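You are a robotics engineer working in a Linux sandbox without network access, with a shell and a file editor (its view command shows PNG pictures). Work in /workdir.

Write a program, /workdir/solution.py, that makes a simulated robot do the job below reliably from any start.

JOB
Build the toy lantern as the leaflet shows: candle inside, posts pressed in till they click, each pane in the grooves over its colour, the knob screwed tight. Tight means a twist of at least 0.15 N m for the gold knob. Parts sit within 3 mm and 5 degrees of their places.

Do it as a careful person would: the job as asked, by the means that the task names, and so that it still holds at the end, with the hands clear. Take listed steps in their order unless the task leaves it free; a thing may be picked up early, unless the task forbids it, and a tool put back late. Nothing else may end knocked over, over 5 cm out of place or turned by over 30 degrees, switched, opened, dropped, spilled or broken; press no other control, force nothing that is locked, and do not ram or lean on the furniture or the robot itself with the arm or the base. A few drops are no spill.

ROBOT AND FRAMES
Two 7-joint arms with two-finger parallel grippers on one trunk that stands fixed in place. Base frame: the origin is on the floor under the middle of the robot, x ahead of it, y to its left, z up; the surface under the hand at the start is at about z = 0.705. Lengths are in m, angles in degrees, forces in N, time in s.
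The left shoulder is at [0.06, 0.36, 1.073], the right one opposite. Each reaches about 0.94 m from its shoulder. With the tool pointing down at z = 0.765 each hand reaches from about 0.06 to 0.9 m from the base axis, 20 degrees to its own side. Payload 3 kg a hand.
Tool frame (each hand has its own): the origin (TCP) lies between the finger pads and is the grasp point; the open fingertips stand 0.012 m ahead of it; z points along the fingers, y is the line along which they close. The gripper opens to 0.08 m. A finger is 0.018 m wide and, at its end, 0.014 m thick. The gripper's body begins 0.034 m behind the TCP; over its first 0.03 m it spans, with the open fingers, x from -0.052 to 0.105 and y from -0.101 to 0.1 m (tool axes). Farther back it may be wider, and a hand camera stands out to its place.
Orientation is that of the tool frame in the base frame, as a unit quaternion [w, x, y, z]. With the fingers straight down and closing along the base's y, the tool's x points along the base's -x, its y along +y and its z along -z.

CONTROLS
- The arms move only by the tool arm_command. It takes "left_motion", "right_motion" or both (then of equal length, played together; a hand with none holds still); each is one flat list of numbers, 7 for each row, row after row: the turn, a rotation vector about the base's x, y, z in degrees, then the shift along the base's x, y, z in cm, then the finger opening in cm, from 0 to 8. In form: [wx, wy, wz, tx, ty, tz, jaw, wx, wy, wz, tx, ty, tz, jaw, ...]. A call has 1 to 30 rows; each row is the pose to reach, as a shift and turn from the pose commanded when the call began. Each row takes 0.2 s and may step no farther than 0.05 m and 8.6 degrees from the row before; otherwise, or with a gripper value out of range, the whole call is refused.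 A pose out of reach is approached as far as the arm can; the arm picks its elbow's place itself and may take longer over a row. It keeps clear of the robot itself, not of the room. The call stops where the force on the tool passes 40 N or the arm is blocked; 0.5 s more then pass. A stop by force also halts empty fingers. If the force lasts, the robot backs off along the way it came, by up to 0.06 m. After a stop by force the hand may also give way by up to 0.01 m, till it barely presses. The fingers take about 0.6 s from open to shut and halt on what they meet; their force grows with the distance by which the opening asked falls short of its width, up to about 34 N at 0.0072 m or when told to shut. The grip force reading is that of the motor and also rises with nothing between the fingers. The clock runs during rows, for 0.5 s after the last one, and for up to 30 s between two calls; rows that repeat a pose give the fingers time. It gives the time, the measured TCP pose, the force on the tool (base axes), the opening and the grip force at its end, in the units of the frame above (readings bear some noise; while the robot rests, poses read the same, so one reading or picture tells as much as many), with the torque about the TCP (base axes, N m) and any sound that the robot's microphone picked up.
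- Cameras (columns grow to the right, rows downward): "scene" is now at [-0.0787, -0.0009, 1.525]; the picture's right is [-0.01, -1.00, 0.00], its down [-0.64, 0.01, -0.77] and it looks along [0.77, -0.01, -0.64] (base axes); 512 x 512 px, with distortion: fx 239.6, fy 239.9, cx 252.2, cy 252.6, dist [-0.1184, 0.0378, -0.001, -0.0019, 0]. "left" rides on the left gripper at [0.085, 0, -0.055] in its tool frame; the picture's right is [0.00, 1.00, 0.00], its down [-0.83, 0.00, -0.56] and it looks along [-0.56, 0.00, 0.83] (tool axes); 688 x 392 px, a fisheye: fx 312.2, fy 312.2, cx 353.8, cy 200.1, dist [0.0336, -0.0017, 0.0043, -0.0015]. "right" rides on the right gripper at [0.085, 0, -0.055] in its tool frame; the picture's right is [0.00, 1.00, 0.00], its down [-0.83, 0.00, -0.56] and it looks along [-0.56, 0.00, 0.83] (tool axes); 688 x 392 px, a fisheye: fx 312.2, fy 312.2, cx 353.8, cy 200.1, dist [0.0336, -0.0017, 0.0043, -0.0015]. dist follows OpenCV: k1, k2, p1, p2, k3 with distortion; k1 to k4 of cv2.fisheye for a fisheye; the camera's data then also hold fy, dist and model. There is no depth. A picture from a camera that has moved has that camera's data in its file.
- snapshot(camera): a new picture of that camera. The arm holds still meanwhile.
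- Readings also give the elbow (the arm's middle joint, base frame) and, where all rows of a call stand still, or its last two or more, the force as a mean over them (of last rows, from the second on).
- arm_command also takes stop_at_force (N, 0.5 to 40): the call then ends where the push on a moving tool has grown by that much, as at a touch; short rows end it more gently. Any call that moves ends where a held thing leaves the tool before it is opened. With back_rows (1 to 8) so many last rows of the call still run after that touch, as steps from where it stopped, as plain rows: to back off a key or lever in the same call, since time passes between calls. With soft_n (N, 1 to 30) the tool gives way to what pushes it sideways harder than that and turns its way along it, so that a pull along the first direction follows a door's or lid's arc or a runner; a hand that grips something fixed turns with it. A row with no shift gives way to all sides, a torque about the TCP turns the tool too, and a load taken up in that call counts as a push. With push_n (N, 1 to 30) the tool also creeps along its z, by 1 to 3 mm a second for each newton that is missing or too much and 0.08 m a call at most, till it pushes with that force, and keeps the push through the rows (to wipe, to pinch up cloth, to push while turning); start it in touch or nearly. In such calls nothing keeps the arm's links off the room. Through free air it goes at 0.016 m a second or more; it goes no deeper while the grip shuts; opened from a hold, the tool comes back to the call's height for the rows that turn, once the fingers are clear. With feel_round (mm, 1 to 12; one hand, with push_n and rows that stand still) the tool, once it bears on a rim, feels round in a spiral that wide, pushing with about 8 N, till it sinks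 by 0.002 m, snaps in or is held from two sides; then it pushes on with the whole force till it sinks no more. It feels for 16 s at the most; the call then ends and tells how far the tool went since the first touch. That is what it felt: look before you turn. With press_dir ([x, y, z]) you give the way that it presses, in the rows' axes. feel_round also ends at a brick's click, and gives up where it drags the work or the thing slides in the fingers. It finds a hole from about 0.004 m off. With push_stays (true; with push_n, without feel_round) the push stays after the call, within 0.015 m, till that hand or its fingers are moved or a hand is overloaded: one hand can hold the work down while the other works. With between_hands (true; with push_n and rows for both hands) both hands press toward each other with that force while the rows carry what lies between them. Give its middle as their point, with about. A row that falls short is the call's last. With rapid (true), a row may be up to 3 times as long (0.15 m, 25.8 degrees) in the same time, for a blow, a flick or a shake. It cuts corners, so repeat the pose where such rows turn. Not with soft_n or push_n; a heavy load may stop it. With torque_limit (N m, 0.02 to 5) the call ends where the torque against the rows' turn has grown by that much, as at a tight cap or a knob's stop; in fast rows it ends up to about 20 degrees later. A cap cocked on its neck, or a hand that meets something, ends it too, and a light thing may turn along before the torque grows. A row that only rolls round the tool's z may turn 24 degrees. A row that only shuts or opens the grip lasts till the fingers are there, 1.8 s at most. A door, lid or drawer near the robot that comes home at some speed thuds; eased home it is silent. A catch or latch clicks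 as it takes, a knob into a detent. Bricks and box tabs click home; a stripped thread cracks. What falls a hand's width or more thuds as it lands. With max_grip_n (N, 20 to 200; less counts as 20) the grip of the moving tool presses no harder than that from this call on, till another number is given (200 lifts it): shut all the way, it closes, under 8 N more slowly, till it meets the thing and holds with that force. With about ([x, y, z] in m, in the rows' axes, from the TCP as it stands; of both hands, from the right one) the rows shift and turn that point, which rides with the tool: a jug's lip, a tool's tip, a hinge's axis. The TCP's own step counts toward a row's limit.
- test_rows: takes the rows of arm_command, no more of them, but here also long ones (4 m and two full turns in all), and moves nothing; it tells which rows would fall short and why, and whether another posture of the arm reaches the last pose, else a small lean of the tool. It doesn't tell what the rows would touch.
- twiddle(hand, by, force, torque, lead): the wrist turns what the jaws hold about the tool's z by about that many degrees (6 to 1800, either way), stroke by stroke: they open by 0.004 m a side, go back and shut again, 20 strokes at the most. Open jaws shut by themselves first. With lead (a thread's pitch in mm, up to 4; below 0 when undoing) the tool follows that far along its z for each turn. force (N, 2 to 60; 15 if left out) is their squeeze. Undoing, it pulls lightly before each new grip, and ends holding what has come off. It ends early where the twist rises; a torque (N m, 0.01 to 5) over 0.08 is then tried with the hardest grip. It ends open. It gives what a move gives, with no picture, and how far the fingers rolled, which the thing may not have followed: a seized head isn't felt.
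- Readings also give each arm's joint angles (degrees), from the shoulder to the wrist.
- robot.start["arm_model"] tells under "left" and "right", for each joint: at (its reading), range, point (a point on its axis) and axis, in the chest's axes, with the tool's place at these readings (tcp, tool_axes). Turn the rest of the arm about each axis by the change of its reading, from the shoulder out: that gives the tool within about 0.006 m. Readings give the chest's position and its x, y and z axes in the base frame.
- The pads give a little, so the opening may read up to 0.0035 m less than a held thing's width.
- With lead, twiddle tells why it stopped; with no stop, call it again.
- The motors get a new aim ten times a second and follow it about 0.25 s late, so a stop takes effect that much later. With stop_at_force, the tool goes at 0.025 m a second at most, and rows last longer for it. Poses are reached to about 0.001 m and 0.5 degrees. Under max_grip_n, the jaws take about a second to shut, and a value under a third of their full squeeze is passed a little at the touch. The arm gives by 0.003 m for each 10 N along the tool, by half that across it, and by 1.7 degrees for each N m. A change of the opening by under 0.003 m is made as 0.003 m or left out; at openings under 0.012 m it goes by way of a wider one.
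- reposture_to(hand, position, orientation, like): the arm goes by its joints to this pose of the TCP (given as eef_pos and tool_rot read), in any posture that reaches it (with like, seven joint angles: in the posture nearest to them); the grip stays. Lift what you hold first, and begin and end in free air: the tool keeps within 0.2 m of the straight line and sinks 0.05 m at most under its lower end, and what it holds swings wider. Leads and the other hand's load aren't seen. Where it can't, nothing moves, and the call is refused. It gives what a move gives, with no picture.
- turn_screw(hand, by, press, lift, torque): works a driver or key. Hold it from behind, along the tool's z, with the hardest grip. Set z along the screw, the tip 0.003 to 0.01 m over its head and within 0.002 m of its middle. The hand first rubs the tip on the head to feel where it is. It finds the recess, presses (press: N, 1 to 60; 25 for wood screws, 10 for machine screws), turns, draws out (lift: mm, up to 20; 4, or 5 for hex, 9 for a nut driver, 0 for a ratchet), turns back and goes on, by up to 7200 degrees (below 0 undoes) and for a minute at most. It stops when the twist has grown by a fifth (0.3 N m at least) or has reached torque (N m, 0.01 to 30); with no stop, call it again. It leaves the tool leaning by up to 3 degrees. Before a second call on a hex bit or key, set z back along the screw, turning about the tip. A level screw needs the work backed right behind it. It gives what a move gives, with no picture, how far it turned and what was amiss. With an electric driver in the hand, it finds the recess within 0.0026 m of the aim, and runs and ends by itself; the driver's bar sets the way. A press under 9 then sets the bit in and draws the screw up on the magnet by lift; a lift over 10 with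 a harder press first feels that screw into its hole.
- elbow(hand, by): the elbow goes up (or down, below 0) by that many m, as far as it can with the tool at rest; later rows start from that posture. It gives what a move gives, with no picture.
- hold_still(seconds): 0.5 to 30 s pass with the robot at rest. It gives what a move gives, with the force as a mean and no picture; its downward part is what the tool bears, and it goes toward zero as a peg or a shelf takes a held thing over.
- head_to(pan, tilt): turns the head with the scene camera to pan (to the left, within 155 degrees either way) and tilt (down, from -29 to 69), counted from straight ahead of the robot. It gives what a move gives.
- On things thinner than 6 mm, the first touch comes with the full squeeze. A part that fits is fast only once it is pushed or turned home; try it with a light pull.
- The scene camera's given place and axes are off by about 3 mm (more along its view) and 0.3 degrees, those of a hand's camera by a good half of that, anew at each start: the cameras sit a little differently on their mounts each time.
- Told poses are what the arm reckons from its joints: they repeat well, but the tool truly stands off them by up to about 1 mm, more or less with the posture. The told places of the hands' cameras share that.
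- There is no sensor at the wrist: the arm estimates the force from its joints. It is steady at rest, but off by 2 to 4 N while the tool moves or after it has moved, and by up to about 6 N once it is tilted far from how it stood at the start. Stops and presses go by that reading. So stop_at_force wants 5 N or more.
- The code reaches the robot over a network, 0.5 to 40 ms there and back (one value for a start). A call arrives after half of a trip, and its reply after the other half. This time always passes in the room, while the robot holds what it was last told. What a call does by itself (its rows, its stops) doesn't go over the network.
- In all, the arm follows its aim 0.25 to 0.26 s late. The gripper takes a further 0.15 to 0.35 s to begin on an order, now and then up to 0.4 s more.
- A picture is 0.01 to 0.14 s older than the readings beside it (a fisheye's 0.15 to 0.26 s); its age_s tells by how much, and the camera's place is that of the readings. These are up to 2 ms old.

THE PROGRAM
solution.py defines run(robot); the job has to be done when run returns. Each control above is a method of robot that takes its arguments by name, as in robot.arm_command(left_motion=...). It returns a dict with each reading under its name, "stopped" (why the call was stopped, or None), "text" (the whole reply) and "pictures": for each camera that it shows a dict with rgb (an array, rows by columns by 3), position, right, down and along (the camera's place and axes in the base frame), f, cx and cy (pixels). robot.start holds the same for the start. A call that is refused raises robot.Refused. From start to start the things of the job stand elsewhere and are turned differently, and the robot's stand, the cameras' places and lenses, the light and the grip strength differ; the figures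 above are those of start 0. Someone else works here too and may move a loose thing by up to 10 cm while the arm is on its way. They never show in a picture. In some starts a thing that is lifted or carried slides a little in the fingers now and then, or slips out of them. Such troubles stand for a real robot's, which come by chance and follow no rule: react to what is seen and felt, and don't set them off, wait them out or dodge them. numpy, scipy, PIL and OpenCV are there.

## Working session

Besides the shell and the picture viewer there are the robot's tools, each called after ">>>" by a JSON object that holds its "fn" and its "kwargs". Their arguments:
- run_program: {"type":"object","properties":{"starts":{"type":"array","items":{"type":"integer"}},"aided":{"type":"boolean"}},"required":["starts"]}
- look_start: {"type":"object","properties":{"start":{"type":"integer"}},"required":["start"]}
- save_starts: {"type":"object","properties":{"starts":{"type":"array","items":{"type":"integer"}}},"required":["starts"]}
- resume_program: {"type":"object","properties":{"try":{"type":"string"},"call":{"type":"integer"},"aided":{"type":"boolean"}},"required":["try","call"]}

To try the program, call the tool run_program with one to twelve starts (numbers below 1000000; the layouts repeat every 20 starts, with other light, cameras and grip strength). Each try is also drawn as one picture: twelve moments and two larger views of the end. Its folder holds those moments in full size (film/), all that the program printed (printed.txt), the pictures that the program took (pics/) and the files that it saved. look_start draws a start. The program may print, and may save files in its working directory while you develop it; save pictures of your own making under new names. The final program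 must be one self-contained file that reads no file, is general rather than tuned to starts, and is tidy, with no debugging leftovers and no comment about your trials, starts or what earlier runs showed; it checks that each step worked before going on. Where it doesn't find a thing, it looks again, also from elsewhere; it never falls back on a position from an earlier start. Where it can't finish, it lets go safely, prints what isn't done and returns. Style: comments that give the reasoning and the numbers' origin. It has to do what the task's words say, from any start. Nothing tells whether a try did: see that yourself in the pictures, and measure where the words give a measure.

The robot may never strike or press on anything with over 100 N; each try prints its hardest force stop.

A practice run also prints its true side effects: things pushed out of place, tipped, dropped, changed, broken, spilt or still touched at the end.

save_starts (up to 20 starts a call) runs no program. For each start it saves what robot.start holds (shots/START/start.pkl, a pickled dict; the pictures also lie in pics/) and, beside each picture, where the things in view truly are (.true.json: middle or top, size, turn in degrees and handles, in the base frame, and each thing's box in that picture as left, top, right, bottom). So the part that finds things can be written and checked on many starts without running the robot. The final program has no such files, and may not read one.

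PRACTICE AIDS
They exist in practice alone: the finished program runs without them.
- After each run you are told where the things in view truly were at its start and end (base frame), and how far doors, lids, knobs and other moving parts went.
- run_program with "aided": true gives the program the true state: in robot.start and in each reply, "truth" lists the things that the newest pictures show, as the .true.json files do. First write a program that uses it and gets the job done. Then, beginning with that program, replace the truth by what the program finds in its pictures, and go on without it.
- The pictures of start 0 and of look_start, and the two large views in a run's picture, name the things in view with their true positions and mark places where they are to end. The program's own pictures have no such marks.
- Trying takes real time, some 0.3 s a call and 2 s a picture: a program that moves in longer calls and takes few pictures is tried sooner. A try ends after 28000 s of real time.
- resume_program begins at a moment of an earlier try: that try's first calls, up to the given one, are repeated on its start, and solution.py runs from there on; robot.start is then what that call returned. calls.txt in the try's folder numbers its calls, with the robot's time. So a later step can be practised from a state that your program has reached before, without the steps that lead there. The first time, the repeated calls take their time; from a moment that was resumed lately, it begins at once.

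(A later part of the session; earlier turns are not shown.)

```bash
cd /workdir && cat src/c_hand.py
```

```text
# ---------------------------------------------------------------- moving

class Slipped(Exception):
    """The part is no longer in the fingers of the hand that is named."""


class GiveUp(Exception):
    """The job can't be finished; the message says why."""


class FellShort(GiveUp):
    """The arm could not get to where it was sent."""

    def __init__(self, hand):
        super().__init__(f"the {hand.name} arm can't get to where it is needed")


# How far from the shoulder, seen from above, the wrist is at ease. Nearer, the elbow folds up to
# its stop (at 0.30 m) when the wrist passes shoulder height; at 0.80 m the arm is straight.
NEAREST, FARTHEST, STRETCHED = 0.345, 0.765, 0.80
SWING = 145  # degrees that the tool is turned to either side of its middle yaw; the last joint allows 164
TOO_MUCH = 5000  # trouble, as counted further down, that rules a grasp out


class Hand:
    """One arm with its gripper and camera. Poses are the tool's, in the base frame."""

    def __init__(self, robot, name):
        self.robot, self.name = robot, name
        self.side = 1 if name == "left" else -1
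        self.middle = -75 * self.side  # the yaw in the middle of the last joint's range
        self.mount = np.zeros(6)  # how the camera truly sits against its told place
        self.jaw = 0.08
        self.holds = None  # the grasp on the part in the fingers
        self.grip = None  # that part's pose in the tool frame
        self.clicked = False  # whether a click was heard since this was last cleared
        self.avoided = []  # poses that didn't work out, each with the distance to keep from it
        self.twists = []  # the readings of the torque about the vertical
        self.usual = list(robot.start[name + "_joint angles"])  # elbow up
        self.take_in(robot.start)

    def take_in(self, reply):
        w, x, y, z = reply[self.name + "_tool_rot"]
        self.now = pose(reply[self.name + "_eef_pos"], Rotation.from_quat([x, y, z, w]).as_matrix())
        self.force = np.array(reply[self.name + "_ft_force"])
        self.twists.append(reply[self.name + "_torque"][2])
        self.width = reply[self.name + "_grip_width"]
        self.elbow = np.array(reply[self.name + "_elbow"])
        self.halted = bool(reply.get("stopped")) or "out of reach" in reply["text"]
        self.listen(reply)
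        if self.holds and self.width < self.holds.width / 3:
            self.holds = None
            raise Slipped(self)

    def listen(self, reply):
        self.clicked |= "snap" in reply["text"] or "click" in reply["text"]

    def avoid(self, tool, distance=0.12):
        """Note a pose that was out of reach or blocked, so that others are preferred to it."""
        self.avoided.append((tool, distance))

    def load(self):
        """The pieces of the part in the fingers, as (piece, pose)."""
        return placed(self.holds.kind.shape, self.now @ self.grip) if self.holds else []

    def yaw(self, tool):
        """The tool's turn about the vertical (0: camera toward the robot), without a jump
        within the last joint's range."""
        closing = tool[:3, 1]
        return self.middle + wrap(np.degrees(np.arctan2(-closing[0], closing[1])) - self.middle)

    def stroke(self):
        """How many degrees the tool can still turn clockwise, seen from above."""
        return self.yaw(self.now) - self.middle + SWING

    def outward(self, tool, shoulder=1):
        """From the own shoulder (-1: the other) to the wrist, 0.21 m behind the TCP, seen from above."""
        return (carry(tool, -0.21 * UP) - [0.06, 0.36 * self.side * shoulder, 0]) * [1, 1, 0]

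    def intruding(self, tool):
        """The trouble of working on the other hand's side, which may well reach the same part."""
        inward = -self.side * tool[1, 3]
        return 200 * (inward > 0.03) + 100 * inward

    def eased(self, tool, least=NEAREST, most=FARTHEST):
        """The pose, shifted toward the shoulder or away from it as far as the arm needs."""
        outward = self.outward(tool)
        distance = np.linalg.norm(outward)
        return shifted(tool, unit(outward) * (np.clip(distance, least, most) - distance))

    def motion(self, poses):
        """These poses as the rows of a call. A turn runs on past 180 degrees without a jump."""
        rows, last = [], np.zeros(3)
        for each in poses:
            short = turn_of(each[:3, :3] @ self.now[:3, :3].T)
            last = min(short, short - 360 * unit(short), key=lambda way: np.linalg.norm(way - last))
            rows += [*last, *(100 * (each[:3, 3] - self.now[:3, 3])), 100 * self.jaw]
        return {self.name + "_motion": [round(float(value), 4) for value in rows]}

    def play(self, poses, **options):
        """One arm_command through these poses, a row each. Pushes go straight down."""
        if "push_n" in options and tilt_of(self.now) < 178:
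            options["press_dir"] = [0, 0, -1]
        self.take_in(self.robot.arm_command(**self.motion(poses), **options))

    def line(self, start, end, step):
        """Poses from start to end, at most step and 8 degrees apart: straight, but round the shoulder."""
        swing = self.yaw(end) - self.yaw(start)
        lean = turn_of((turn(z=swing) @ start[:3, :3]).T @ end[:3, :3])
        least = min(NEAREST, *np.linalg.norm([self.outward(start), self.outward(end)], axis=1))
        for count in itertools.count(int((abs(swing) + np.linalg.norm(lean)) / 8) + 1):
            poses = [pose(start[:3, 3] + s * (end - start)[:3, 3], turn(z=s * swing) @ start[:3, :3] @ turn(*(s * lean)))
                     for s in np.linspace(0, 1, count + 1)]
            poses = [self.eased(each, least, np.inf) for each in poses]
            if np.linalg.norm(np.diff(poses, axis=0)[:, :3, 3], axis=1).max() <= step or count > 100:
                return poses[1:]

    def path(self, targets, step=0.04):
        return [each for start, end in zip((self.now, *targets), targets) for each in self.line(start, end, step)]

    def reaches(self, *targets):
        """Whether the arm can go through the targets, asked without moving."""
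        poses = self.path(targets)
        poses = poses[::-((len(poses) + 29) // 30)][::-1]  # a test takes 30 rows too, but longer ones
        return "fall short" not in self.robot.test_rows(**self.motion(poses))["text"]

    def reposture(self, tool):
        """By the joints to this pose in free air, with the elbow up."""
        x, y, z, w = Rotation.from_matrix(tool[:3, :3]).as_quat()
        with contextlib.suppress(self.robot.Refused):
            self.take_in(self.robot.reposture_to(hand=self.name, position=tool[:3, 3].tolist(),
                                                 orientation=[w, x, y, z], like=self.usual))

    def go(self, *targets, step=0.04, rest=0, **options):
        """Through the targets, then so many rows at rest. Tells whether the tool got there."""
        poses = self.path(targets, step) + [targets[-1]] * rest
        # A call takes 30 rows, and its turns must stay well under 180 degrees.
        for chunk in np.array_split(np.array(poses), (len(poses) + 19) // 20):
            self.play(chunk, **options)
            if self.halted:
                return False
        return True

    def rise(self, height, **options):
        return self.go(shifted(self.now, height * UP), step=8 * MM, **options)

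    def unload(self):
        """Take back a push, which leaves the arm's aim 0.55 mm deeper for each newton."""
        self.rise(MM + max(self.force[2], 0) * 0.55 * MM)

    def sink(self, target, force=5, **options):
        """Down to the target, slowly, unless the tool touches something. Tells whether it got there."""
        return self.go(target, step=(2 if force <= 5 else 5) * MM, stop_at_force=force, **options)

    def drag(self, way):
        """Draw along what the tool rests on, in short pulls: fingers that slide off it would take the tray along."""
        self.play([self.now] * 3, push_n=7)
        level, count = self.now[2, 3], int(np.linalg.norm(way) / (12 * MM)) + 1
        for _ in range(count):
            if not self.go(shifted(self.now, way / count), step=3 * MM, push_n=7) or self.now[2, 3] < level - 2 * MM:
                break

    def roll(self, degrees, step=23, **options):
        """Turn about the vertical on the spot. Returns how far the tool really turned."""
        start, left = self.yaw(self.now), degrees
        while abs(left) > 0.5:
            part = np.clip(left, -25 * step, 25 * step).clip(-160, 160)
            shares = np.arange(1, np.ceil(abs(part) / step) + 1) / np.ceil(abs(part) / step)
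            left -= part
            self.play([pose(self.now[:3, 3], turn(z=s * part) @ self.now[:3, :3]) for s in shares], **options)
            if self.halted:
                break
        return self.yaw(self.now) - start

    def set_jaw(self, opening):
        self.jaw = opening
        self.play([self.now])

    def look(self):
        reply = self.robot.snapshot(camera=self.name)
        self.listen(reply)
        view = View(reply["pictures"][self.name], self.width, self.mount)
        self.now = view.tool  # told ten times finer than in the readings
        return view


def tool_at(position, yaw, lean=0):
    """The tool pointing down, or leaning about its closing line (above 0: away from its camera)."""
    return pose(position, turn(z=yaw) @ turn(y=lean) @ DOWN)


def at_height(tool, z):
    return shifted(tool, (z - tool[2, 3]) * UP)


def backed(tool, z):
    """The tool drawn back along its own axis to this height, so that it keeps its target in view."""
    return shifted(tool, tool[:3, 2] * (z - tool[2, 3]) / tool[2, 2])


def drawn(tool, z):
    """The tool at this height, moved as steeply as it can be while a part slides between its fingers."""
    way = UP - tool[2, 1] * tool[:3, 1]
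    return shifted(tool, way * (z - tool[2, 3]) / way[2])


def calibrate(hand, views, base):
    """Find how the hand's camera really sits, from views of the base with the tool turned.

    The cameras sit about 2 mm and 0.2 degrees off; the base lies level on the table."""
    edges = []
    for view in views:
        place, _ = fit(BASE.shape, base, [view], (10, 10, 5, 1, 1, 5))
        found = match_edges(view, BASE.shape, place, 2, ())
        edges.append(found[found[:, 7] > 0])
    base = pose([*base[:2, 3], BASE_Z], turn(z=yaw_of(base)))

    def residuals(x):
        return np.concatenate([misses(view, each, base @ nudge(x[:6]), view.told @ nudge(x[6:]))
                               for view, each in zip(views, edges)])

    x = np.zeros(12)
    spread = np.array([10 * MM, 10 * MM, 0.7 * MM, 0.1, 0.1, 5, 2 * MM, 2 * MM, 2 * MM, 0.2, 0.2, 0.2])
    for scale in (5, 1, 0.5):
        x = robust_solve(residuals, x, spread, scale)
    hand.mount = x[6:]
    return base @ nudge(x[:6]), np.mean(np.abs(residuals(x)) < 1)


# ---------------------------------------------------------------- keeping clear

def hand_boxes(shut, opened):
    """Gripper, its motor, camera, wrist, and the fingers on their way between two openings, as x, y and z
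    ranges in mm (tool frame)."""
    boxes = [((-32, 32), (-102, 102), (-70, -34)), ((-54, -20), (-19, 19), (-85, -44)),
             ((30, 113), (-16, 16), (-85, -48)), ((-50, 50), (-50, 50), (-130, -110)),
             ((-88, 88), (-88, 88), (-190, -180))]
    inner, outer = shut / MM / 2, opened / MM / 2
    for side in (-1, 1):
        boxes += [((-10, 10), (side * inner, side * (outer + 14)), (-10, 12)),
                  ((-12, 12), (side * inner, side * (outer + 27)), (-34, -10))]
    return boxes


@functools.cache
def hand_points(shut, opened):
    """Points 7 mm apart throughout those boxes."""
    return MM * np.concatenate([np.stack(np.meshgrid(*[np.linspace(a, b, int(abs(b - a) / 7) + 2) for a, b in each]),
                                         axis=-1).reshape(-1, 3) for each in hand_boxes(shut, opened)])


class Relief:
    """How high things stand round a point of the table, in 2 mm cells."""

    def __init__(self, things, middle):
        self.corner = middle[:2] - 0.3
        self.heights = np.full((300, 300), TABLE_Z, np.float32)
        for piece, place in things:
            points = carry(place, piece.points)
            covered = cv2.fillConvexPoly(np.zeros((300, 300), np.uint8), cv2.convexHull(self.cells(points)), 1)
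            rows, columns = np.nonzero(covered)
            faces = piece.faces @ inverse(place)
            faces = faces[faces[:, 2] > 0.2]  # those that look upward; steeper ones count as walls
            tops = -((np.column_stack([columns, rows]) * 2 * MM + self.corner) @ faces[:, :2].T + faces[:, 3]) / faces[:, 2]
            self.heights[rows, columns] = np.maximum(self.heights[rows, columns], tops.min(axis=1, initial=points[:, 2].max()))
        self.grown = {}

    def cells(self, points):
        return ((points[:, :2] - self.corner) / (2 * MM)).round().astype(np.int32)

    def touched(self, points, margin):
        """Which points would touch something if they were off sideways by so many mm."""
        if margin not in self.grown:
            disc = cv2.getStructuringElement(cv2.MORPH_ELLIPSE, (margin + 1, margin + 1))
            self.grown[margin] = cv2.dilate(self.heights, disc)
        columns, rows = self.cells(points).clip(0, 299).T
        return points[:, 2] < self.grown[margin][rows, columns] + 1.5 * MM

    def room(self, points):
        """How many mm (up to 16) the points may be off sideways and still clear everything, or None."""
        return next((margin for margin in (16, 10, 6, 2, 0) if not self.touched(points, margin).any()), None)

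    def bearing(self, points):
        """The height of the highest things under these points if those would bear their middle, else None."""
        cells = self.cells(points).clip(0, 299)
        heights = self.heights[cells[:, 1], cells[:, 0]]
        support = cv2.convexHull(cells[heights > heights.max() - 2 * MM])
        return heights.max() if cv2.pointPolygonTest(support, cells.mean(axis=0), True) > 2 else None

    def open_ways(self, part, hand):
        """The level shifts, up to 0.12 m, on which the points of a part and of the hand on it meet nothing new.

        Of the part only the leading edge counts: one that lies aslant rides up on what passes under that edge."""
        sides = ConvexHull(part[:, :2]).equations
        points = np.concatenate([part + 3 * MM * UP, hand])
        points = points[~self.touched(points, 0)]
        for yaw in range(0, 360, 15):
            ahead = turn(z=yaw)[:, 0]
            leading = ((points + 8 * MM * ahead)[:, :2] @ sides[:, :2].T + sides[:, 2]).max(axis=1) > 0
            exposed = points[leading | (points[:, 2] > part[:, 2].max())]
            for length in range(3, 121, 3):
                if self.touched(exposed + length * MM * ahead, 0).any():
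                    break
                if length in (6, 9, 12, 15, 21, 30, 42, 60, 84, 120):
                    yield length * MM * ahead


def trouble(hand, tool, grasp, relief, liked=None):
    """How awkward it is to sink to this pose from above, in degrees of wrist turn.

    Best is a pose with room round it, within easy reach, upright and near the yaw liked (else with
    the camera toward the robot)."""
    yaw = hand.yaw(tool)
    own, other = (np.linalg.norm(hand.outward(tool, shoulder)) for shoulder in (1, -1))
    room = relief.room(carry(tool, hand_points(grasp.width, grasp.opening)))
    crowding = {16: 0, 10: 60, 6: 160, 2: 400, 0: TOO_MUCH, None: np.inf}[room]
    strain = abs(yaw - (hand.middle / 3 if liked is None else liked)) + 1000 * (abs(yaw - hand.middle) > 150)
    reach = 25 * max(NEAREST - min(own, other), own - FARTHEST, 0) / MM + TOO_MUCH * (own > STRETCHED)
    failed = any(alike(tool, at_height(each, tool[2, 3]), distance, 40) for each, distance in hand.avoided)
    lean = 180 - tilt_of(tool)
    return crowding + strain + reach + 10 * lean + lean ** 2 / 20 + 2000 * failed
```

```bash
cd /workdir && cat src/d_scene.py
```

```text
# ---------------------------------------------------------------- what stands where

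class Part:
    """A loose part, standing or as it has fallen."""

    def __init__(self, kind, place):
        self.kind, self.place = kind, place

    def upright(self):
        return tilt_of(self.place) < 8  # a pane leans by up to 4 degrees in its rack

    def heights(self):
        return carry(self.place, self.kind.points)[:, 2]

    def cloud(self):
        """Points throughout its first piece."""
        return carry(self.place, self.kind.cloud)

    def overlaps(self, things):
        """Whether more of it lies within these pieces, given as (piece, pose), than a rough fit accounts for."""
        gaps = [piece.distance(carry(inverse(place), self.cloud())) for piece, place in things]
        return np.mean(np.min(gaps, axis=0) < 0) > 0.08

    def drawn_by(self, way, relief):
        """The part after it was drawn this way. A pane that lay aslant levels out where its middle is borne."""
        end = Part(self.kind, shifted(self.place, way))
        if self.kind in PANES and tilt_of(self.place) > 60 and (floor := relief.bearing(end.cloud())):
            end.place = laid_flat(self.kind, end.place, max(floor, self.heights().min()))
        return end

    def grasps(self):
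        """Every way of taking it with the tool no more than 50 degrees off the vertical.

        A post or pane that has toppled is taken across its foot, the camera toward that end, and
        handed on to the other hand. A pane has the same print both ways up, so either end will do."""
        kind = self.kind
        heights = (kind.grasp, 27 * MM) if kind is CANDLE else (kind.grasp,)  # the fingertips over a rim or its ring
        leans = range(-30, 31, 15) if self.upright() else range(-60, 61, 5)
        ways = [(yaw, lean, height) for yaw in range(0, 360, kind.period or 15) for height in heights
                for lean in leans if abs(lean) <= kind.lean]
        if kind in (POST, *PANES):
            across = [(yaw, -lean, height * MM) for yaw in range(0, 360, 90) for lean in (90, 105, 75)
                      for height in (36, 26, 44, 16) if lean > 80 or height < 30]  # out of the other hand's way
            if kind is POST:
                ways += across + [(*way, True) for way in across if way[1] == -90]
            else:
                ways += across + [(yaw, 180 + lean, kind.top - height) for yaw, lean, height in across]
        return [grasp for grasp in (Grasp(self, *way) for way in ways) if tilt_of(self.place @ grasp.on_part) > 130]


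class Grasp:
    """A way of holding a part: the tool's turn about the part's axis, its lean against that axis
    (degrees), and the TCP's height on it. A shallow one has only the fingertips on a lying post."""

    def __init__(self, part, yaw, lean, height, shallow=False):
        self.part, self.kind, self.lean, self.height, self.shallow = part, part.kind, lean, height, shallow
        self.handed_on = abs(lean) > 60
        self.by_edges = part.kind in PANES and yaw % 180 == 90
        self.width = 73 * MM if self.by_edges else part.kind.width
        self.opening = min(self.width + (18 if part.upright() else 10) * MM, 0.08)
        short = 0  # of the part's axis
        if shallow:
            short = 17 * MM  # 4 mm down its side, which is 2 mm over a tray's rim
        elif self.handed_on and part.kind in PANES and not self.by_edges:
            short = 19 * MM  # so that the pane's edge clears the gripper
        self.on_part = tool_at(height * UP + turn(z=yaw)[:, 0] * np.sign(lean) * short, yaw, lean)

    def tool(self):
        """The tool's pose, raised where a fingertip's corner would hang too low."""
        tool = self.part.place @ self.on_part
        if self.part.upright():
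            floor, wide = tool[2, 3] - 12 * MM, 0
        else:
            floor, wide = max(self.part.heights().min(), TABLE_Z) + 2 * MM, self.opening / 2 + 14 * MM
        lowest = carry(tool, [(9 * MM * a, wide * b, 12 * MM) for a, b in CORNERS])[:, 2].min()
        return drawn(tool, tool[2, 3] + max(floor - lowest, 0))


class Press:
    """The fingers, upright and at this yaw, set down on the middle of a part."""

    width = opening = 3 * MM  # all but shut: the pads don't bear on each other, and no part fits between

    def __init__(self, part, yaw):
        self.part, self.kind, self.yaw = part, part.kind, yaw

    def tool(self):
        points, middle = self.part.cloud(), self.part.place @ self.kind.middle
        under = np.linalg.norm(points[:, :2] - middle[:2, 3], axis=1) < 14 * MM  # the fingertips cover so much
        top = self.part.heights().max() if self.part.upright() else points[under, 2].max()
        return tool_at([*middle[:2, 3], top + 12 * MM], self.yaw)


def upended(kind, place):
    """A post's or pane's pose with its ends changed over."""
    return place @ kind.middle @ pose(rotation=turn(y=180)) @ inverse(kind.middle)


def on_floor(kind, place):
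    """Whether a part at this pose stands on the table, a tray or its rack."""
    return Part(kind, place).upright() and min(abs(place[2, 3] - z) for z in kind.floors) < 5 * MM


def laid_flat(kind, place, floor):
    """The pose near this one at which the part lies flat on a floor of this height, its y axis up."""
    along = unit(place[:3, 2] * [1, 1, 0])
    middle = pose((place @ kind.middle)[:3, 3], np.column_stack([np.cross(UP, along), UP, along]))
    return at_height(middle, floor + kind.points[:, 1].max()) @ inverse(kind.middle)


def lying_flat(kind, place):
    """The same for every floor that it may lie on."""
    return [laid_flat(kind, place, floor) for floor in sorted({*FLOORS, *kind.floors})]


def slack(kind, shift, degrees, standing):
    """A spread for fit. A standing part may be shifted and turned, and a pane leans in its rack;
    one that has dropped may lie anyhow."""
    if standing:
        return shift, shift, 0.5, 2 * (kind in PANES), 0, degrees * (kind.period > 0)
    return shift, shift, shift, degrees, degrees, degrees * (kind.period > 0)


def refine(kind, guess, views, others=()):
    """Fit a part on each floor that it may stand or lie on or, where that fails, free to lift and tilt.

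    A post is so slim that its turn may be far off: where it fits badly, other turns are tried.
    One that lies rests on a side."""
    lying = tilt_of(guess) > 60

    def best_of(guesses, spread, reaches):
        best = guess, 0
        for yaw in (0, -30, 30) if kind is POST and not lying else (0,):
            for each in guesses if best[1] < 0.8 else ():
                place, share = fit(kind.shape, each @ pose(rotation=turn(z=yaw)), views, spread, reaches, others)
                if share > best[1] and Part(kind, place).heights().min() > TABLE_Z - 6 * MM:
                    best = place, share
        return best

    if lying:
        place, share = best_of(lying_flat(kind, guess), (8, 0, 8, 0, 8, 0), (12, 6, 3, 2))
    else:
        place, share = best_of([at_height(guess, z) for z in kind.floors if on_floor(kind, guess)],
                               slack(kind, 8, 12, True), (12, 6, 3, 2))
    if share < (0.6 if not kind.period else 0.9 if lying else 0.8):  # glossy round parts fit less well
        spread = (8, 8, 8, 8, 8, 1) if kind is POST and lying else slack(kind, 8, 8, False)
        free = best_of([guess, shifted(guess, 15 * MM * UP)], spread, (16, 12, 6, 3, 2))
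        place, share = free if free[1] > share + 0.1 else (place, share)
    if kind is POST and lying:
        place = max(place, upended(kind, place), key=lambda each: stubs_fit(each, views, others))
    return place, share


def stubs_fit(place, views, others):
    """How strong the edges are where a post at this pose has its bare wooden pin and tenon."""
    total = 0
    for view, piece in itertools.product(views, POST.shape[1:]):
        points, pixels, normal = outline(view, piece, place, 1.0)
        keep = view.within(pixels) & ~view.hidden(carry(place, points), [(POST.shape[0], place), *others], "black")
        colours = sample(view.rgb, pixels[:, None] + np.array([-1.2, 1.2])[:, None] * normal[:, None])
        total += np.linalg.norm(colours[:, 0] - colours[:, 1], axis=1)[keep].sum()
    return total


def showing(views, shape, place):
    """The views that have most of the shape in sight."""
    corners = carry(place, np.concatenate([piece.points for piece in shape if piece.colour]))
    return [view for view in views
            if np.mean(view.within(view.project(corners)) & ~view.hidden(corners, ())) > 0.7]


def agreement(kind, place, views, others):
    """How well a part fits in the two views that suit it best.

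    A true part fits in every view; the toys and the leaflet's drawings fit in one at most."""
    spread = slack(kind, 4, 6, True) if on_floor(kind, place) else slack(kind, 2, 2, False)
    shares = sorted(fit(kind.shape, place, [view], spread, (6, 3, 2), others)[1]
                    for view in showing(views, kind.shape, place))
    return np.mean([0.4, *shares][-2:])


def confirm(kind, guesses, views, others):
    """The poses that these rough ones lead to, each with how well the part fits there."""
    results = []
    for guess in guesses:
        seen = showing(views, kind.shape, guess)
        if seen:
            place, _ = refine(kind, guess, seen, others)
            # The freer a fit was to turn and lift the shape, the better it has to be.
            flat = any(alike(place, each, MM, 1) for each in lying_flat(kind, place))
            doubt = 0 if on_floor(kind, place) else 0.04 if flat else 0.1
            results.append((place, agreement(kind, place, seen, others) - doubt))
    return results


def among(kind, place, places):
    return any(alike(place @ kind.middle, other @ kind.middle, 25 * MM) for other in places)


def best_places(kind, results, least):
    """The places that fit better than this, best first, each thing once."""
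    places = []
    for place, share in sorted(results, key=lambda each: -each[1]):
        if share > least and not among(kind, place, places):
            places.append(place)
    return places


def pane_kind(place, views):
    """A pane's colour is the one that covers most of it; the other is its print."""
    points = carry(place, MM * np.array([(x, 0, z) for x in range(-33, 34, 6) for z in range(30, 97, 6)]))
    red = sum((sample(view.mask("red"), view.project(points)[None])
               - sample(view.mask("yellow"), view.project(points)[None])).sum()
              for view in showing(views, RED_PANE.shape, place) or views)
    return RED_PANE if red > 0 else YELLOW_PANE


def row_pose(places, along):
    """The pose on the table of a full row of four parts (60 mm apart) along the x or y axis, or None."""
    if len(places) == 4:
        points = np.array(sorted((place[:2, 3] for place in places), key=lambda point: point[along]))
        if np.allclose(np.linalg.norm(np.diff(points, axis=0), axis=1), 0.06, atol=0.008):
            x, y = points[-1] - points[0]
            return pose([*points.mean(axis=0), TABLE_Z], turn(z=np.degrees(np.arctan2(y, x)) - 90 * along))
    return None


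def square_up(posts, earlier):
    """Posts stand square in their rack, 60 mm apart: the row tells their turn better than each alone."""
    for part, old in itertools.product(posts, earlier):
        if apart(part.place, old.place) < 8 * MM:
            part.place = pose(part.place[:3, 3], old.place[:3, :3])
    for one, other in sorted(itertools.combinations(posts, 2), key=lambda two: apart(two[0].place, two[1].place)):
        if abs(wrap(apart(one.place, other.place), 0.06)) < 5 * MM:
            x, y = (one.place - other.place)[:2, 3]
            for part in (one, other):
                part.place = pose(part.place[:3, 3], turn(z=np.degrees(np.arctan2(y, x))))


class Scene:
    """The lantern as far as it is built, the loose parts and the trays."""

    def __init__(self):
        self.base = None
        self.todo, self.built = list(STEPS), []
        self.lantern = list(BASE.shape)  # in the base's own frame
        self.loose = []
        self.disproved = []  # what seemed to be a part from afar, but not from nearby
        self.trays, self.leaflet = {}, []
        self.first_views, self.first_parts = [], []  # the table before anything was touched

    def next_step(self):
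        """The leaflet's next step. The panes' order is free, so a fallen one waits till the rack is empty."""
        standing = [part.kind for part in self.loose if part.upright()]
        if self.todo[0][0] in PANES:
            return next((step for step in self.todo if step[0] in PANES and step[0] in standing), self.todo[0])
        return self.todo[0]

    def add(self, kind, place):
        self.todo = [step for step in self.todo if step[1] is not place]
        self.built.append((kind, place))
        self.lantern += moved(kind.shape, place)

    def needs(self, kind):
        return sum(each is kind for each, _ in self.todo)

    def lacks(self, kind):
        """Whether fewer loose parts of this kind are known than are still needed."""
        return sum(part.kind is kind for part in self.loose) < self.needs(kind)

    def things(self, but=None):
        """Every piece that stands on the table, as (piece, pose)."""
        return [*placed(self.lantern, self.base), *sum(self.trays.values(), []),
                *[each for part in self.loose if part is not but for each in placed(part.kind.shape, part.place)]]

    def relief(self, part=None, more=()):
        """The heights round a loose part, without that part, or else round the lantern."""
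        return Relief([*self.things(but=part), *self.leaflet, *more], (part.place if part else self.base)[:3, 3])

    def on_table(self, point, known):
        """Between the trays' corners and a point known to be on it, there is surely table; beyond may be its edge."""
        corners = np.vstack([known, *(carry(place, piece.points) for piece, place in sum(self.trays.values(), []))])
        return np.all(((corners.min(axis=0) - MM < point) & (point < corners.max(axis=0) + MM))[:2])

    def top(self):
        if self.base is None:
            return RACK_Z + POST.top
        return max(carry(place, piece.points)[:, 2].max() for piece, place in self.things())

    def near(self, place, but=None):
        """The pieces close enough to hide a part at this place or to blend with it."""
        return [(piece, at) for piece, at in self.things(but)
                if np.linalg.norm(carry(at, piece.points.mean(axis=0))[:2] - place[:2, 3]) < 0.17]

    def find_lantern(self, views):
        """Look for the lantern all over the table: by its fields, or by its roof once that hides them."""
        roofed = ROOF in [kind for kind, _ in self.built]
        kind = Kind("lantern", moved(ROOF.shape, seat(0, 0, 100)), 90, BASE.floors) if roofed else BASE
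        rotations = [turn(z=yaw) for yaw in range(0, kind.period, 10)]
        best, last = 0.5, [] if self.base is None else [self.base]
        for guess in last + candidates(kind.shape, views, BASE_Z, rotations, 5):
            seen = showing(views, kind.shape, guess)
            if roofed:  # red panes and the round roof blur its outline
                guess, _ = max((fit(kind.shape, guess @ pose(rotation=turn(z=yaw)), seen, (20, 20, 0.5, 0, 0, 15), (30, 20, 12, 6))
                                for yaw in (0, -30, 30)), key=lambda each: each[1])
            # Of the turns that look alike, the one nearest to the last keeps the seats' order.
            yaws = yaw_of(guess) + np.arange(0, 360, kind.period)
            for yaw in sorted(yaws, key=lambda each: abs(wrap(each - sum(map(yaw_of, last))))):
                place, share = fit(self.lantern, pose(guess[:3, 3], turn(z=yaw)), seen, (8, 8, 0.5, 0, 0, 8))
                if share > best + 0.02:
                    best, found = share, place
        if best > 0.5:
            self.base = found
        return best > 0.5

    def backdrop(self, kind, roofs=(ROOF, ROUND_ROOF)):
        """The roofs' pieces: a fallen pane may lie against them, with no edge to be seen between."""
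        return [(piece, part.place) for part in self.loose if part.kind in roofs and kind in PANES
                for piece in part.kind.shape]

    def fallen_guesses(self, kind, views, standing):
        """Rough poses at which a part of this shape may have come to rest after a fall."""
        if kind in (ROOF, ROUND_ROOF):  # too broad to topple
            return []
        rotations = [turn(z=yaw) @ turn(x=90) for yaw in range(0, 180 if kind.period else 360, 10)]
        height = TRAY_Z + max(kind.points[:, 1].max(), 10 * MM)  # a pane may as well lie on its rack
        known = placed(self.lantern, self.base) + self.backdrop(kind) + [(kind.shape[0], place) for place in standing]
        # A red pane stands out with the red things left out of the pictures, a yellow one by its yellow.
        shape = moved(kind.shape, inverse(kind.middle))
        ways = [(shape, known), ([Piece("yellow", shape[0].points / MM)], ())] if kind in PANES else [(shape, ())]
        found = [candidates(each, views, height, rotations, 20 // len(ways), but) for each, but in ways]
        flat = [place @ inverse(kind.middle) for place in sum(found, [])]
        if not kind.period:
            return flat
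        stood = [(kind.shape[0], part.place) for part in self.first_parts if part.kind in kind.twins]
        places = tumbled(kind.shape[0], (views, known), (self.first_views, stood), 25)
        places = [min(place, upended(kind, place), key=tilt_of) for place in places]
        if kind is POST:  # most likely it rests on one of its sides
            return flat + [place @ pose(rotation=turn(z=-np.degrees(np.arctan2(*place[2, :2])))) for place in places]
        propped = [shifted(place, 5 * MM * UP) @ pose(rotation=turn(x=20 * a, z=20 * b)) @ inverse(kind.middle)
                   for each in found for place in each[:3] for a, b in ((1, 0), (-1, 0), (0, 1), (0, -1))]  # on a rack or roof
        # A pane on its long edge in the rack differs too little from the one that stood there.
        return flat + propped + places + [place @ pose([-49 * MM, 0, 36.5 * MM], turn(y=90)) for place in standing]

    def sift(self, kind, guesses, views):
        """The places, with their fit, where these guesses lead to what can be a part.

        A thing that fitted as well before anything was touched, where no part stood, is a toy, a shadow
        or a drawing."""
        first = [part.place for part in self.first_parts if part.kind in kind.twins]
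        ruled_out = [self.base @ place for each, place in self.built if each in kind.twins] + \
                    [part.place for part in self.disproved if part.kind in kind.twins]
        solid = placed(self.lantern, self.base) + self.backdrop(kind, [ROOF])  # the round one is easily pushed aside
        others = sum(self.trays.values(), self.backdrop(kind))
        return [(place, share) for place, share in confirm(kind, guesses, views, others)
                if share > 0.5 and not among(kind, place, ruled_out) and not Part(kind, place).overlaps(solid)
                and (among(kind, place, first) or agreement(kind, place, self.first_views, others) < share - 0.1)]

    def find_kind(self, kind, views):
        """As many parts of this shape as are still needed. Fallen ones are sought where too few are seen to stand."""
        count = sum(map(self.needs, kind.twins))
        rotations = [turn(z=yaw) for yaw in range(0, max(kind.period, 1), 10)]
        results = self.sift(kind, candidates(kind.shape, views, np.mean(kind.floors), rotations, 20), views)
        standing = best_places(kind, results, 0)
        if self.first_views and len(best_places(kind, results, 0.85)) < count:
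            results += self.sift(kind, self.fallen_guesses(kind, views, standing), views)
        places = best_places(kind, results, 0.62 if kind.period else 0.72)  # a circle is easily matched
        if count == 4 and not self.first_views:  # four in a row are in their rack, even if one is hard to see
            along, tray_shape = (1, POST_TRAY) if kind is POST else (0, PANE_TRAY)
            rows = [four for four in itertools.combinations(standing, 4) if row_pose(four, along) is not None]
            if rows:
                places, self.trays[along] = rows[0], placed(tray_shape, row_pose(rows[0], along))
        parts = [Part(pane_kind(place, views) if kind in PANES else kind, place) for place in places]
        return [part for twin in kind.twins for part in [each for each in parts if each.kind is twin][:self.needs(twin)]]

    def racked_posts(self):
        return [part for part in self.loose if part.kind is POST and on_floor(POST, part.place)]

    def find_parts(self, views):
        """Look for all parts that are not built in yet. Tells whether they and both trays are found."""
        earlier = self.racked_posts()
        kinds = dict.fromkeys(kind.twins[0] for kind, _ in self.todo)
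        self.loose = [part for kind in kinds for part in self.find_kind(kind, views)]
        square_up(self.racked_posts(), earlier)
        return len(self.trays) == 2 and not any(self.lacks(kind) for kind, _ in self.todo)

    def find_leaflet(self, views):
        """Look for the leaflet behind the posts, so that the hands can keep clear of it."""
        guesses = [pose([part.place[0, 3] + 0.14, part.place[1, 3], TABLE_Z], turn(z=yaw))
                   for part in self.racked_posts() for yaw in (-10, 0, 10)]
        place, share = max((fit(LEAFLET, guess, views, (40, 40, 0, 0, 0, 10), (30, 20, 12, 6, 3)) for guess in guesses),
                           key=lambda each: each[1], default=(None, 0))
        self.leaflet = placed(LEAFLET, place) if share > 0.25 else []

    def remember(self, views):
        """Keep how the untouched table looks, to tell later what has changed."""
        self.first_views, self.first_parts = views, [Part(part.kind, part.place) for part in self.loose]
```

```bash
cd /workdir && sed -n 1,330p src/e_job.py
```

```text
# ---------------------------------------------------------------- the job

SURVEY = ((0.46, 0.12), (0.66, 0.12), (0.66, 0.42), (0.46, 0.42))  # mirrored for the right hand
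SURVEY_Z = 1.02  # over the leaflet, the tallest thing within reach
PITCH, TURNS = 1.25 * MM, 6  # the knob's thread: 7.5 mm from where it takes to the seat
TIGHT = 0.15  # N m, as the job asks
SCREW_GRASP = 16 * MM  # high on the knob: fingertips that slide down past its lower edge can catch there
SETTLE = 3  # rows at rest before a picture, which is up to 0.26 s older than the readings
HAND_OVER = 400  # the trouble of passing a part from hand to hand: as much as a lean of 35 degrees
LOW_ELBOW = 1.10  # at about shoulder height the elbow has swung far out, and goes on to sink to the table
SLIDE = 31 * MM  # room kept under a carried part, which may slide down the pads this far before it drops


class Job:
    def __init__(self, robot):
        self.hands = [Hand(robot, "left"), Hand(robot, "right")]
        self.scene = Scene()
        self.turned = 0  # how far the knob has run down its thread, in degrees
        # A push keeps the light lantern from turning along with the knob (each newton is good for
        # 0.02 N m) but takes from the pads' hold on it, so each try at tightening has another.
        self.pushes = itertools.cycle((12, 9.5, 14))

    # ------------------------------------------------------------ getting about

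    def cruise(self, hand, tool):
        """The TCP's height at which the hand, turned like this, and its part clear everything."""
        depth = 18 * MM - (hand_points(0.08, 0.08) @ tool[2, :3]).min()
        if hand.holds:
            points = carry(hand.grip, hand.holds.kind.points)
            depth = max(depth, SLIDE + 5 * MM - (points @ tool[2, :3]).min())
        return self.scene.top() + depth

    def fly(self, hand, target, rest=0):
        """Up, across and down, if the arm can. Tells whether it got there."""
        z = max(self.cruise(hand, hand.now), self.cruise(hand, target))
        corners = [at_height(each, z) for each in (hand.now, target) if each[2, 3] < z - MM]
        return hand.reaches(*corners, target) and hand.go(*corners, target, rest=rest)

    def park(self, hand, aside=0.42, height=SURVEY_Z):
        """Take the hand to its own side. An arm that is stuck, or whose elbow has sagged, goes by its joints."""
        spot = tool_at([0.46, aside * hand.side, height], 0, 15)
        if not self.fly(hand, spot) or hand.elbow[2] < LOW_ELBOW:
            hand.go(at_height(hand.now, height))
            hand.reposture(spot)
        return alike(hand.now, spot, 0.02)

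    def travel(self, hand, target, rest=SETTLE):
        """Fly to the target with the other hand out of the way."""
        other = self.hands[hand is self.hands[0]]
        aside = max(0.42, target[1, 3] * other.side + 0.32)
        clear = other.holds or (other.now[1, 3] * other.side > aside - 0.04 and other.now[2, 3] > SURVEY_Z - 0.03)
        if not clear and not self.park(other, aside):
            raise FellShort(other)
        if hand.elbow[2] > LOW_ELBOW and self.fly(hand, target, rest):
            return
        if not (self.park(hand) and self.fly(hand, target, rest)):  # the way may be open from there
            hand.avoid(target)
            raise FellShort(hand)

    # ------------------------------------------------------------ looking

    def pictures(self, hand, tools):
        """A view from each of these poses that the hand can reach."""
        views = []
        for tool in tools:
            with contextlib.suppress(FellShort):
                self.travel(hand, tool)
                views.append(hand.look())
        return views

    def survey(self, attempt=0):
        """Pictures of the whole table by every empty hand, as (hand, view), each attempt from other places."""
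        ahead, aside = ((0, 0), (-0.04, -0.16), (0.06, -0.08))[attempt % 3]
        views = []
        for hand in sorted(self.hands[::-1], key=lambda each: not each.holds):
            if hand.holds:
                self.park(hand)
            else:
                hand.jaw = 0.08
                tools = [tool_at([x + ahead, (y + aside) * hand.side, SURVEY_Z], 0, 15) for x, y in SURVEY]
                views += [(hand, view) for view in self.pictures(hand, tools)]
        return views

    def find_lantern(self):
        """Survey the table, from other places if need be, till the lantern is found."""
        for attempt in range(3):
            views = self.survey(attempt)
            if self.scene.find_lantern([view for _, view in views]):
                return views
        raise GiveUp("the lantern's base is not to be seen")

    def look_again(self, attempt=0):
        """Find the lantern and the loose parts anew."""
        scene, views = self.scene, [view for _, view in self.survey(attempt)]
        scene.find_lantern(views)
        if attempt % 4 == 0:  # a close look can err too
            scene.disproved.clear()
        scene.find_parts(views)
        for part in [part for part in scene.loose if not on_floor(part.kind, part.place)]:
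            if not self.study(part):
                scene.loose.remove(part)
                scene.disproved.append(part)

    def study(self, part):
        """Look closely at a fallen part, from three sides: one picture doesn't tell how high it lies.

        Tells whether it is there."""
        spot = (part.place @ part.kind.middle)[:2, 3]
        hand = min(self.hands, key=lambda each: (bool(each.holds), -each.side * spot[1]))
        height = self.cruise(hand, tool_at(UP, 0)) + 15 * MM
        views = self.pictures(hand, [hand.eased(tool_at([*spot, height], yaw * hand.side)) for yaw in (-80, -20, 40)])
        place, share = refine(part.kind, part.place, views, self.scene.near(part.place, but=part))
        if len(views) > 1 and share > 0.45:
            part.place = place
        return share > 0.45

    def begin(self):
        """Find the base, measure on it how each camera sits, then find the parts."""
        views = self.find_lantern()
        for hand in self.hands[::-1]:
            for _ in range(3):
                close = self.pictures(hand, [tool_at(self.scene.base[:3, 3] + 0.14 * UP, yaw * hand.side)
                                             for yaw in (0, 45, -45)])
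                base, share = calibrate(hand, close, self.scene.base) if len(close) > 1 else (None, 0)
                if share > 0.7:
                    self.scene.base = base
                    break
                hand.mount = np.zeros(6)
                views = self.find_lantern()
            else:
                raise GiveUp("the cameras could not be checked on the base")
        for hand, view in views:
            view.set_mount(hand.mount)
        views = [view for _, view in views]
        for attempt in (1, 2, None):
            if self.scene.find_parts(views) or attempt is None:
                break
            views += [view for _, view in self.survey(attempt)]
        self.scene.find_leaflet(views)
        self.scene.remember(views)

    def see_lantern(self, view, shape, shift, others=()):
        """Update the lantern's pose from a picture. Tells whether it is there."""
        scene = self.scene
        guess = pose([*scene.base[:2, 3], BASE_Z], turn(z=yaw_of(scene.base)))
        base, share = fit(shape, guess, [view], (shift, shift, 1, 0.1, 0.1, shift / 2),
                          (12, 6, 3, 2) if shift > 2 else (4, 2), others)
        if share > 0.45:  # it stands on the table: a fit that rises further has followed a roof that is off its pins
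            scene.base = at_height(base, min(base[2, 3], BASE_Z + 1.5 * MM))
        return share > 0.45

    def see_grip(self, hand, view):
        """Check how the part lies in the fingers, held upright: its weight may have drawn it down the pads."""
        part, others = hand.holds.part, self.scene.near(hand.now)
        frame = pose(view.tool[:3, 3], turn(z=hand.yaw(view.tool)))  # y along the closing line, z up
        shape = moved(part.kind.shape, inverse(frame) @ view.tool @ hand.grip)
        if part.kind is POST:  # its top, close under the gripper's body, is needed to tell how it has swung
            del view.hand[0]
        if part.kind in PANES:  # seen edge on, it shows only how it leans sideways
            found, _ = fit(shape, frame, [view], (0.3, 0.2, 0.4, 0.3, 0.2, 0.5), (4, 2), others)
        else:
            spread = np.array([1.2, 0.4, 1, 0.3, 0.5, part.kind.period > 0])
            found, share = fit(shape, frame, [view], spread, (6, 3, 2), others)
            swings = part.kind is POST or not part.upright()  # one is long, the other was carried askew
            spread += [3 * swings, 0, 5, 0, 5 * swings, 0]
            slid, slid_share = fit(shape, frame, [view], spread, (24, 12, 6, 3, 2), others)
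            if slid_share > share + 0.04:
                found = slid
        hand.grip = inverse(view.tool) @ found @ inverse(frame) @ view.tool @ hand.grip

    # ------------------------------------------------------------ picking

    def fetch(self, kind, place):
        """Take a part of this kind out of its rack or off the table, and return the hand that holds it."""
        misses = 0
        for attempt in range(12):
            parts = [part for part in self.scene.loose if part.kind is kind]
            hand, grasp = self.choose_grasp(parts, place)
            planned = grasp and grasp.tool()
            with contextlib.suppress(FellShort):  # the next choice avoids that pose
                movable = [part for part in parts if not (part.upright() and kind in (POST, *PANES))]  # not in a rack
                if movable and (not grasp or misses >= 2):
                    print(f"There is no room to grip the {kind.name}: it is drawn clear.")
                    misses = 0
                    self.drag_clear(movable[attempt % len(movable)], place)
                elif grasp and self.sight(hand, grasp):
                    if not alike(planned, grasp.tool(), 12 * MM, 10) or \
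                            trouble(hand, grasp.tool(), grasp, self.scene.relief(grasp.part)) >= TOO_MUCH:
                        continue  # it stands otherwise than it seemed to from afar
                    if not self.grip(hand, grasp):
                        misses += 1
                    elif holder := self.lift(hand, place):
                        return holder
                print(f"Looking for the {kind.name} again.")
                self.look_again(attempt)
        raise GiveUp(f"no {kind.name} could be found and picked up")

    def lift(self, hand, place):
        """Raise the part just gripped. Returns the hand that then holds it upright, or None if it was put back."""
        self.scene.loose.remove(hand.holds.part)
        hand.rise(24 * MM)
        holder = self.hand_on(hand, place) if hand.holds.handed_on else hand
        if not holder:
            self.put_back(hand)
        return holder

    def drag_clear(self, part, place):
        """Press on a part that the fingers can't get round, and draw it to where they can."""
        scene = self.scene
        relief = scene.relief(part)
        presses = [Press(part, yaw) for yaw in range(0, 360, 30)]
        cost, hand, press = min(((trouble(hand, press.tool(), press, relief) + hand.intruding(press.tool()), hand, press)
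                                 for hand in self.hands for press in presses), key=lambda each: each[0])
        if cost >= TOO_MUCH or not self.sight(hand, press):
            return
        scene.loose.remove(part)
        spot, cloud = press.tool()[:3, 3], part.cloud()
        # A post that meets something with one end swings round under the fingers, and goes on.
        middle = cloud[np.linalg.norm(cloud - spot, axis=1) < 30 * MM]
        for points in (cloud, middle) if part.kind is POST else (cloud,):
            ways = relief.open_ways(points, carry(press.tool(), hand_points(press.width, press.opening)))
            ends = [part.drawn_by(way, relief) for way in ways if scene.on_table(spot + way, spot)]
            if grasp := self.choose_grasp(ends, place)[1]:
                break
        if ends:
            end, start = grasp.part if grasp else ends[len(ends) // 2], hand.now[2, 3]
            hand.sink(shifted(press.tool(), -5 * MM * UP))
            hand.drag(((end.place - part.place) @ part.kind.middle)[:3, 3] * [1, 1, 0])
            hand.go(at_height(hand.now, start), step=8 * MM)

    def choose_seat(self, hand, grasp, grip, place, relief):
        """Of the part's turns that look alike in its place, the one easiest for the hand, after its trouble."""
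        kind = grasp.kind
        liked = hand.middle + 110 if kind is KNOB else None  # with room for a first stroke
        seats = [place @ pose(rotation=turn(z=yaw)) for yaw in range(0, 360, kind.period or 15)]
        tools = [shifted(self.scene.base @ each @ inverse(grip), kind.short * UP) for each in seats]
        return min(((trouble(hand, tool, grasp, relief, liked), each) for tool, each in zip(tools, seats)),
                   key=lambda each: each[0])

    def choose_grasp(self, parts, place):
        """The empty hand and its grasp on one of the parts that are easiest, both where that is and where it goes.

        Both are None if there is no room for the fingers round any of the parts."""
        at_lantern, seat_trouble = self.scene.relief(), {}
        busy = [(box(None, *each), hand.now) for hand in self.hands if hand.holds for each in hand_boxes(hand.width, hand.width)]
        choices = [(TOO_MUCH, None, None)]
        for part in parts:
            relief = self.scene.relief(part, busy)
            for hand, grasp in itertools.product([hand for hand in self.hands if not hand.holds], part.grasps()):
                tool, key = grasp.tool(), (hand, part.upright(), grasp.lean, grasp.height)
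                if key not in seat_trouble:
                    seat_trouble[key] = HAND_OVER if grasp.handed_on else \
                        self.choose_seat(hand, grasp, inverse(tool) @ part.place, place, at_lantern)[0]
                choices.append((trouble(hand, tool, grasp, relief) + hand.intruding(tool) + seat_trouble[key]
                                + HAND_OVER * grasp.shallow, hand, grasp))
        return min(choices, key=lambda each: each[0])[1:]

    def sight(self, hand, grasp):
        """Look at the part from aside, then from just over it till two looks agree. False if it is gone.

        A fallen part has been studied already: the hand only goes over it."""
        part, kind, tool = grasp.part, grasp.kind, grasp.tool()
        hand.jaw, standing = grasp.opening, on_floor(kind, part.place)
        if standing and kind is not POST:  # a post shows its turn best face on
            tool = pose(tool[:3, 3], turn(z=np.copysign(35, hand.middle - hand.yaw(tool))) @ tool[:3, :3])
        self.travel(hand, hand.eased(backed(tool, self.cruise(hand, tool) + 15 * MM)))
        if not standing:
            self.hover(hand, grasp)
            return True
        views = []
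        for _ in range(4):
            before, others = part.place, self.scene.near(part.place, but=part)
            views = [*views[-1:], hand.look()]
            found, _ = refine(kind, before, views, others)
            standing = on_floor(kind, found)
            _, share = fit(kind.shape, found, views[-1:], slack(kind, 0.7, 1, standing), (3, 2), others)
            if share < (0.5 if standing else 0.7):  # a fit that was free to tilt finds something anywhere
                return False
            part.place = found
            if len(views) > 1 and alike(before, found, 5.5 * MM, 6):
                return True
            self.hover(hand, grasp)
        return False

    def hover(self, hand, grasp):
        """Bring the hand over the part, with the fingertips 15 mm clear of it."""
        over = drawn(grasp.tool(), grasp.part.heights().max() + 27 * MM)
        above = at_height(over, max(hand.now[2, 3], over[2, 3]))
        if not (hand.reaches(above, over, grasp.tool()) and hand.go(above) and hand.sink(over, 12, rest=SETTLE)):
            hand.avoid(over)
            raise FellShort(hand)

    def grip(self, hand, grasp):
        """Sink onto the part under the hand and shut the fingers. False if they miss it."""
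        tool, start = grasp.tool(), hand.now[2, 3]
        hand.go(drawn(tool, start - 5 * MM), rest=1)
        # With little to take hold of, the fingers go on till they touch the table or a rim.
        hand.sink(drawn(tool, tool[2, 3] - 5 * MM * (grasp.by_edges or grasp.shallow)), 8, rest=1)
        if hand.now[2, 3] < tool[2, 3] + 3 * MM:
            hand.set_jaw(0)
        if hand.jaw > 0 or abs(hand.width - grasp.width) > 3 * MM:
            hand.set_jaw(grasp.opening)
            hand.go(drawn(hand.now, start), step=0.01)
            hand.avoid(tool, 0.01)
            return False
        # The pads centre the part between them and turn its flats their way.
        held = inverse(hand.now) @ grasp.part.place
        nominal = inverse(tool) @ grasp.part.place
        swing = turn_of(held[:3, :3] @ nominal[:3, :3].T)[1]
        slide = (held @ inverse(nominal))[:3, 3] * [1, 0, 1]
        hand.holds, hand.grip = grasp, pose(slide, turn(y=swing)) @ nominal
        return True

    def hand_on(self, giver, place):
        """Hold a toppled part upright before the robot, and take it from above with the other hand.

        Returns that hand, or None if it didn't get the part."""
        kind, toppled = giver.holds.kind, giver.holds.part
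        if giver.grip[0, 2] > 0:  # a pane's end that is nearer the camera becomes its foot
            giver.grip, toppled.place = upended(kind, giver.grip), upended(kind, toppled.place)
        level = pose([0.55, 0, 0], giver.grip[:3, :3].T)  # both arms reach there with room at their joints
        level = pose(level[:3, 3], turn(z=-110 * giver.side - giver.yaw(level)) @ level[:3, :3])
        with contextlib.suppress(FellShort):
            self.travel(giver, at_height(level, self.cruise(giver, level)))
            part = Part(kind, giver.now @ giver.grip)
            taker, grasp = self.choose_grasp([part], place)
            if not grasp:
                return None
```

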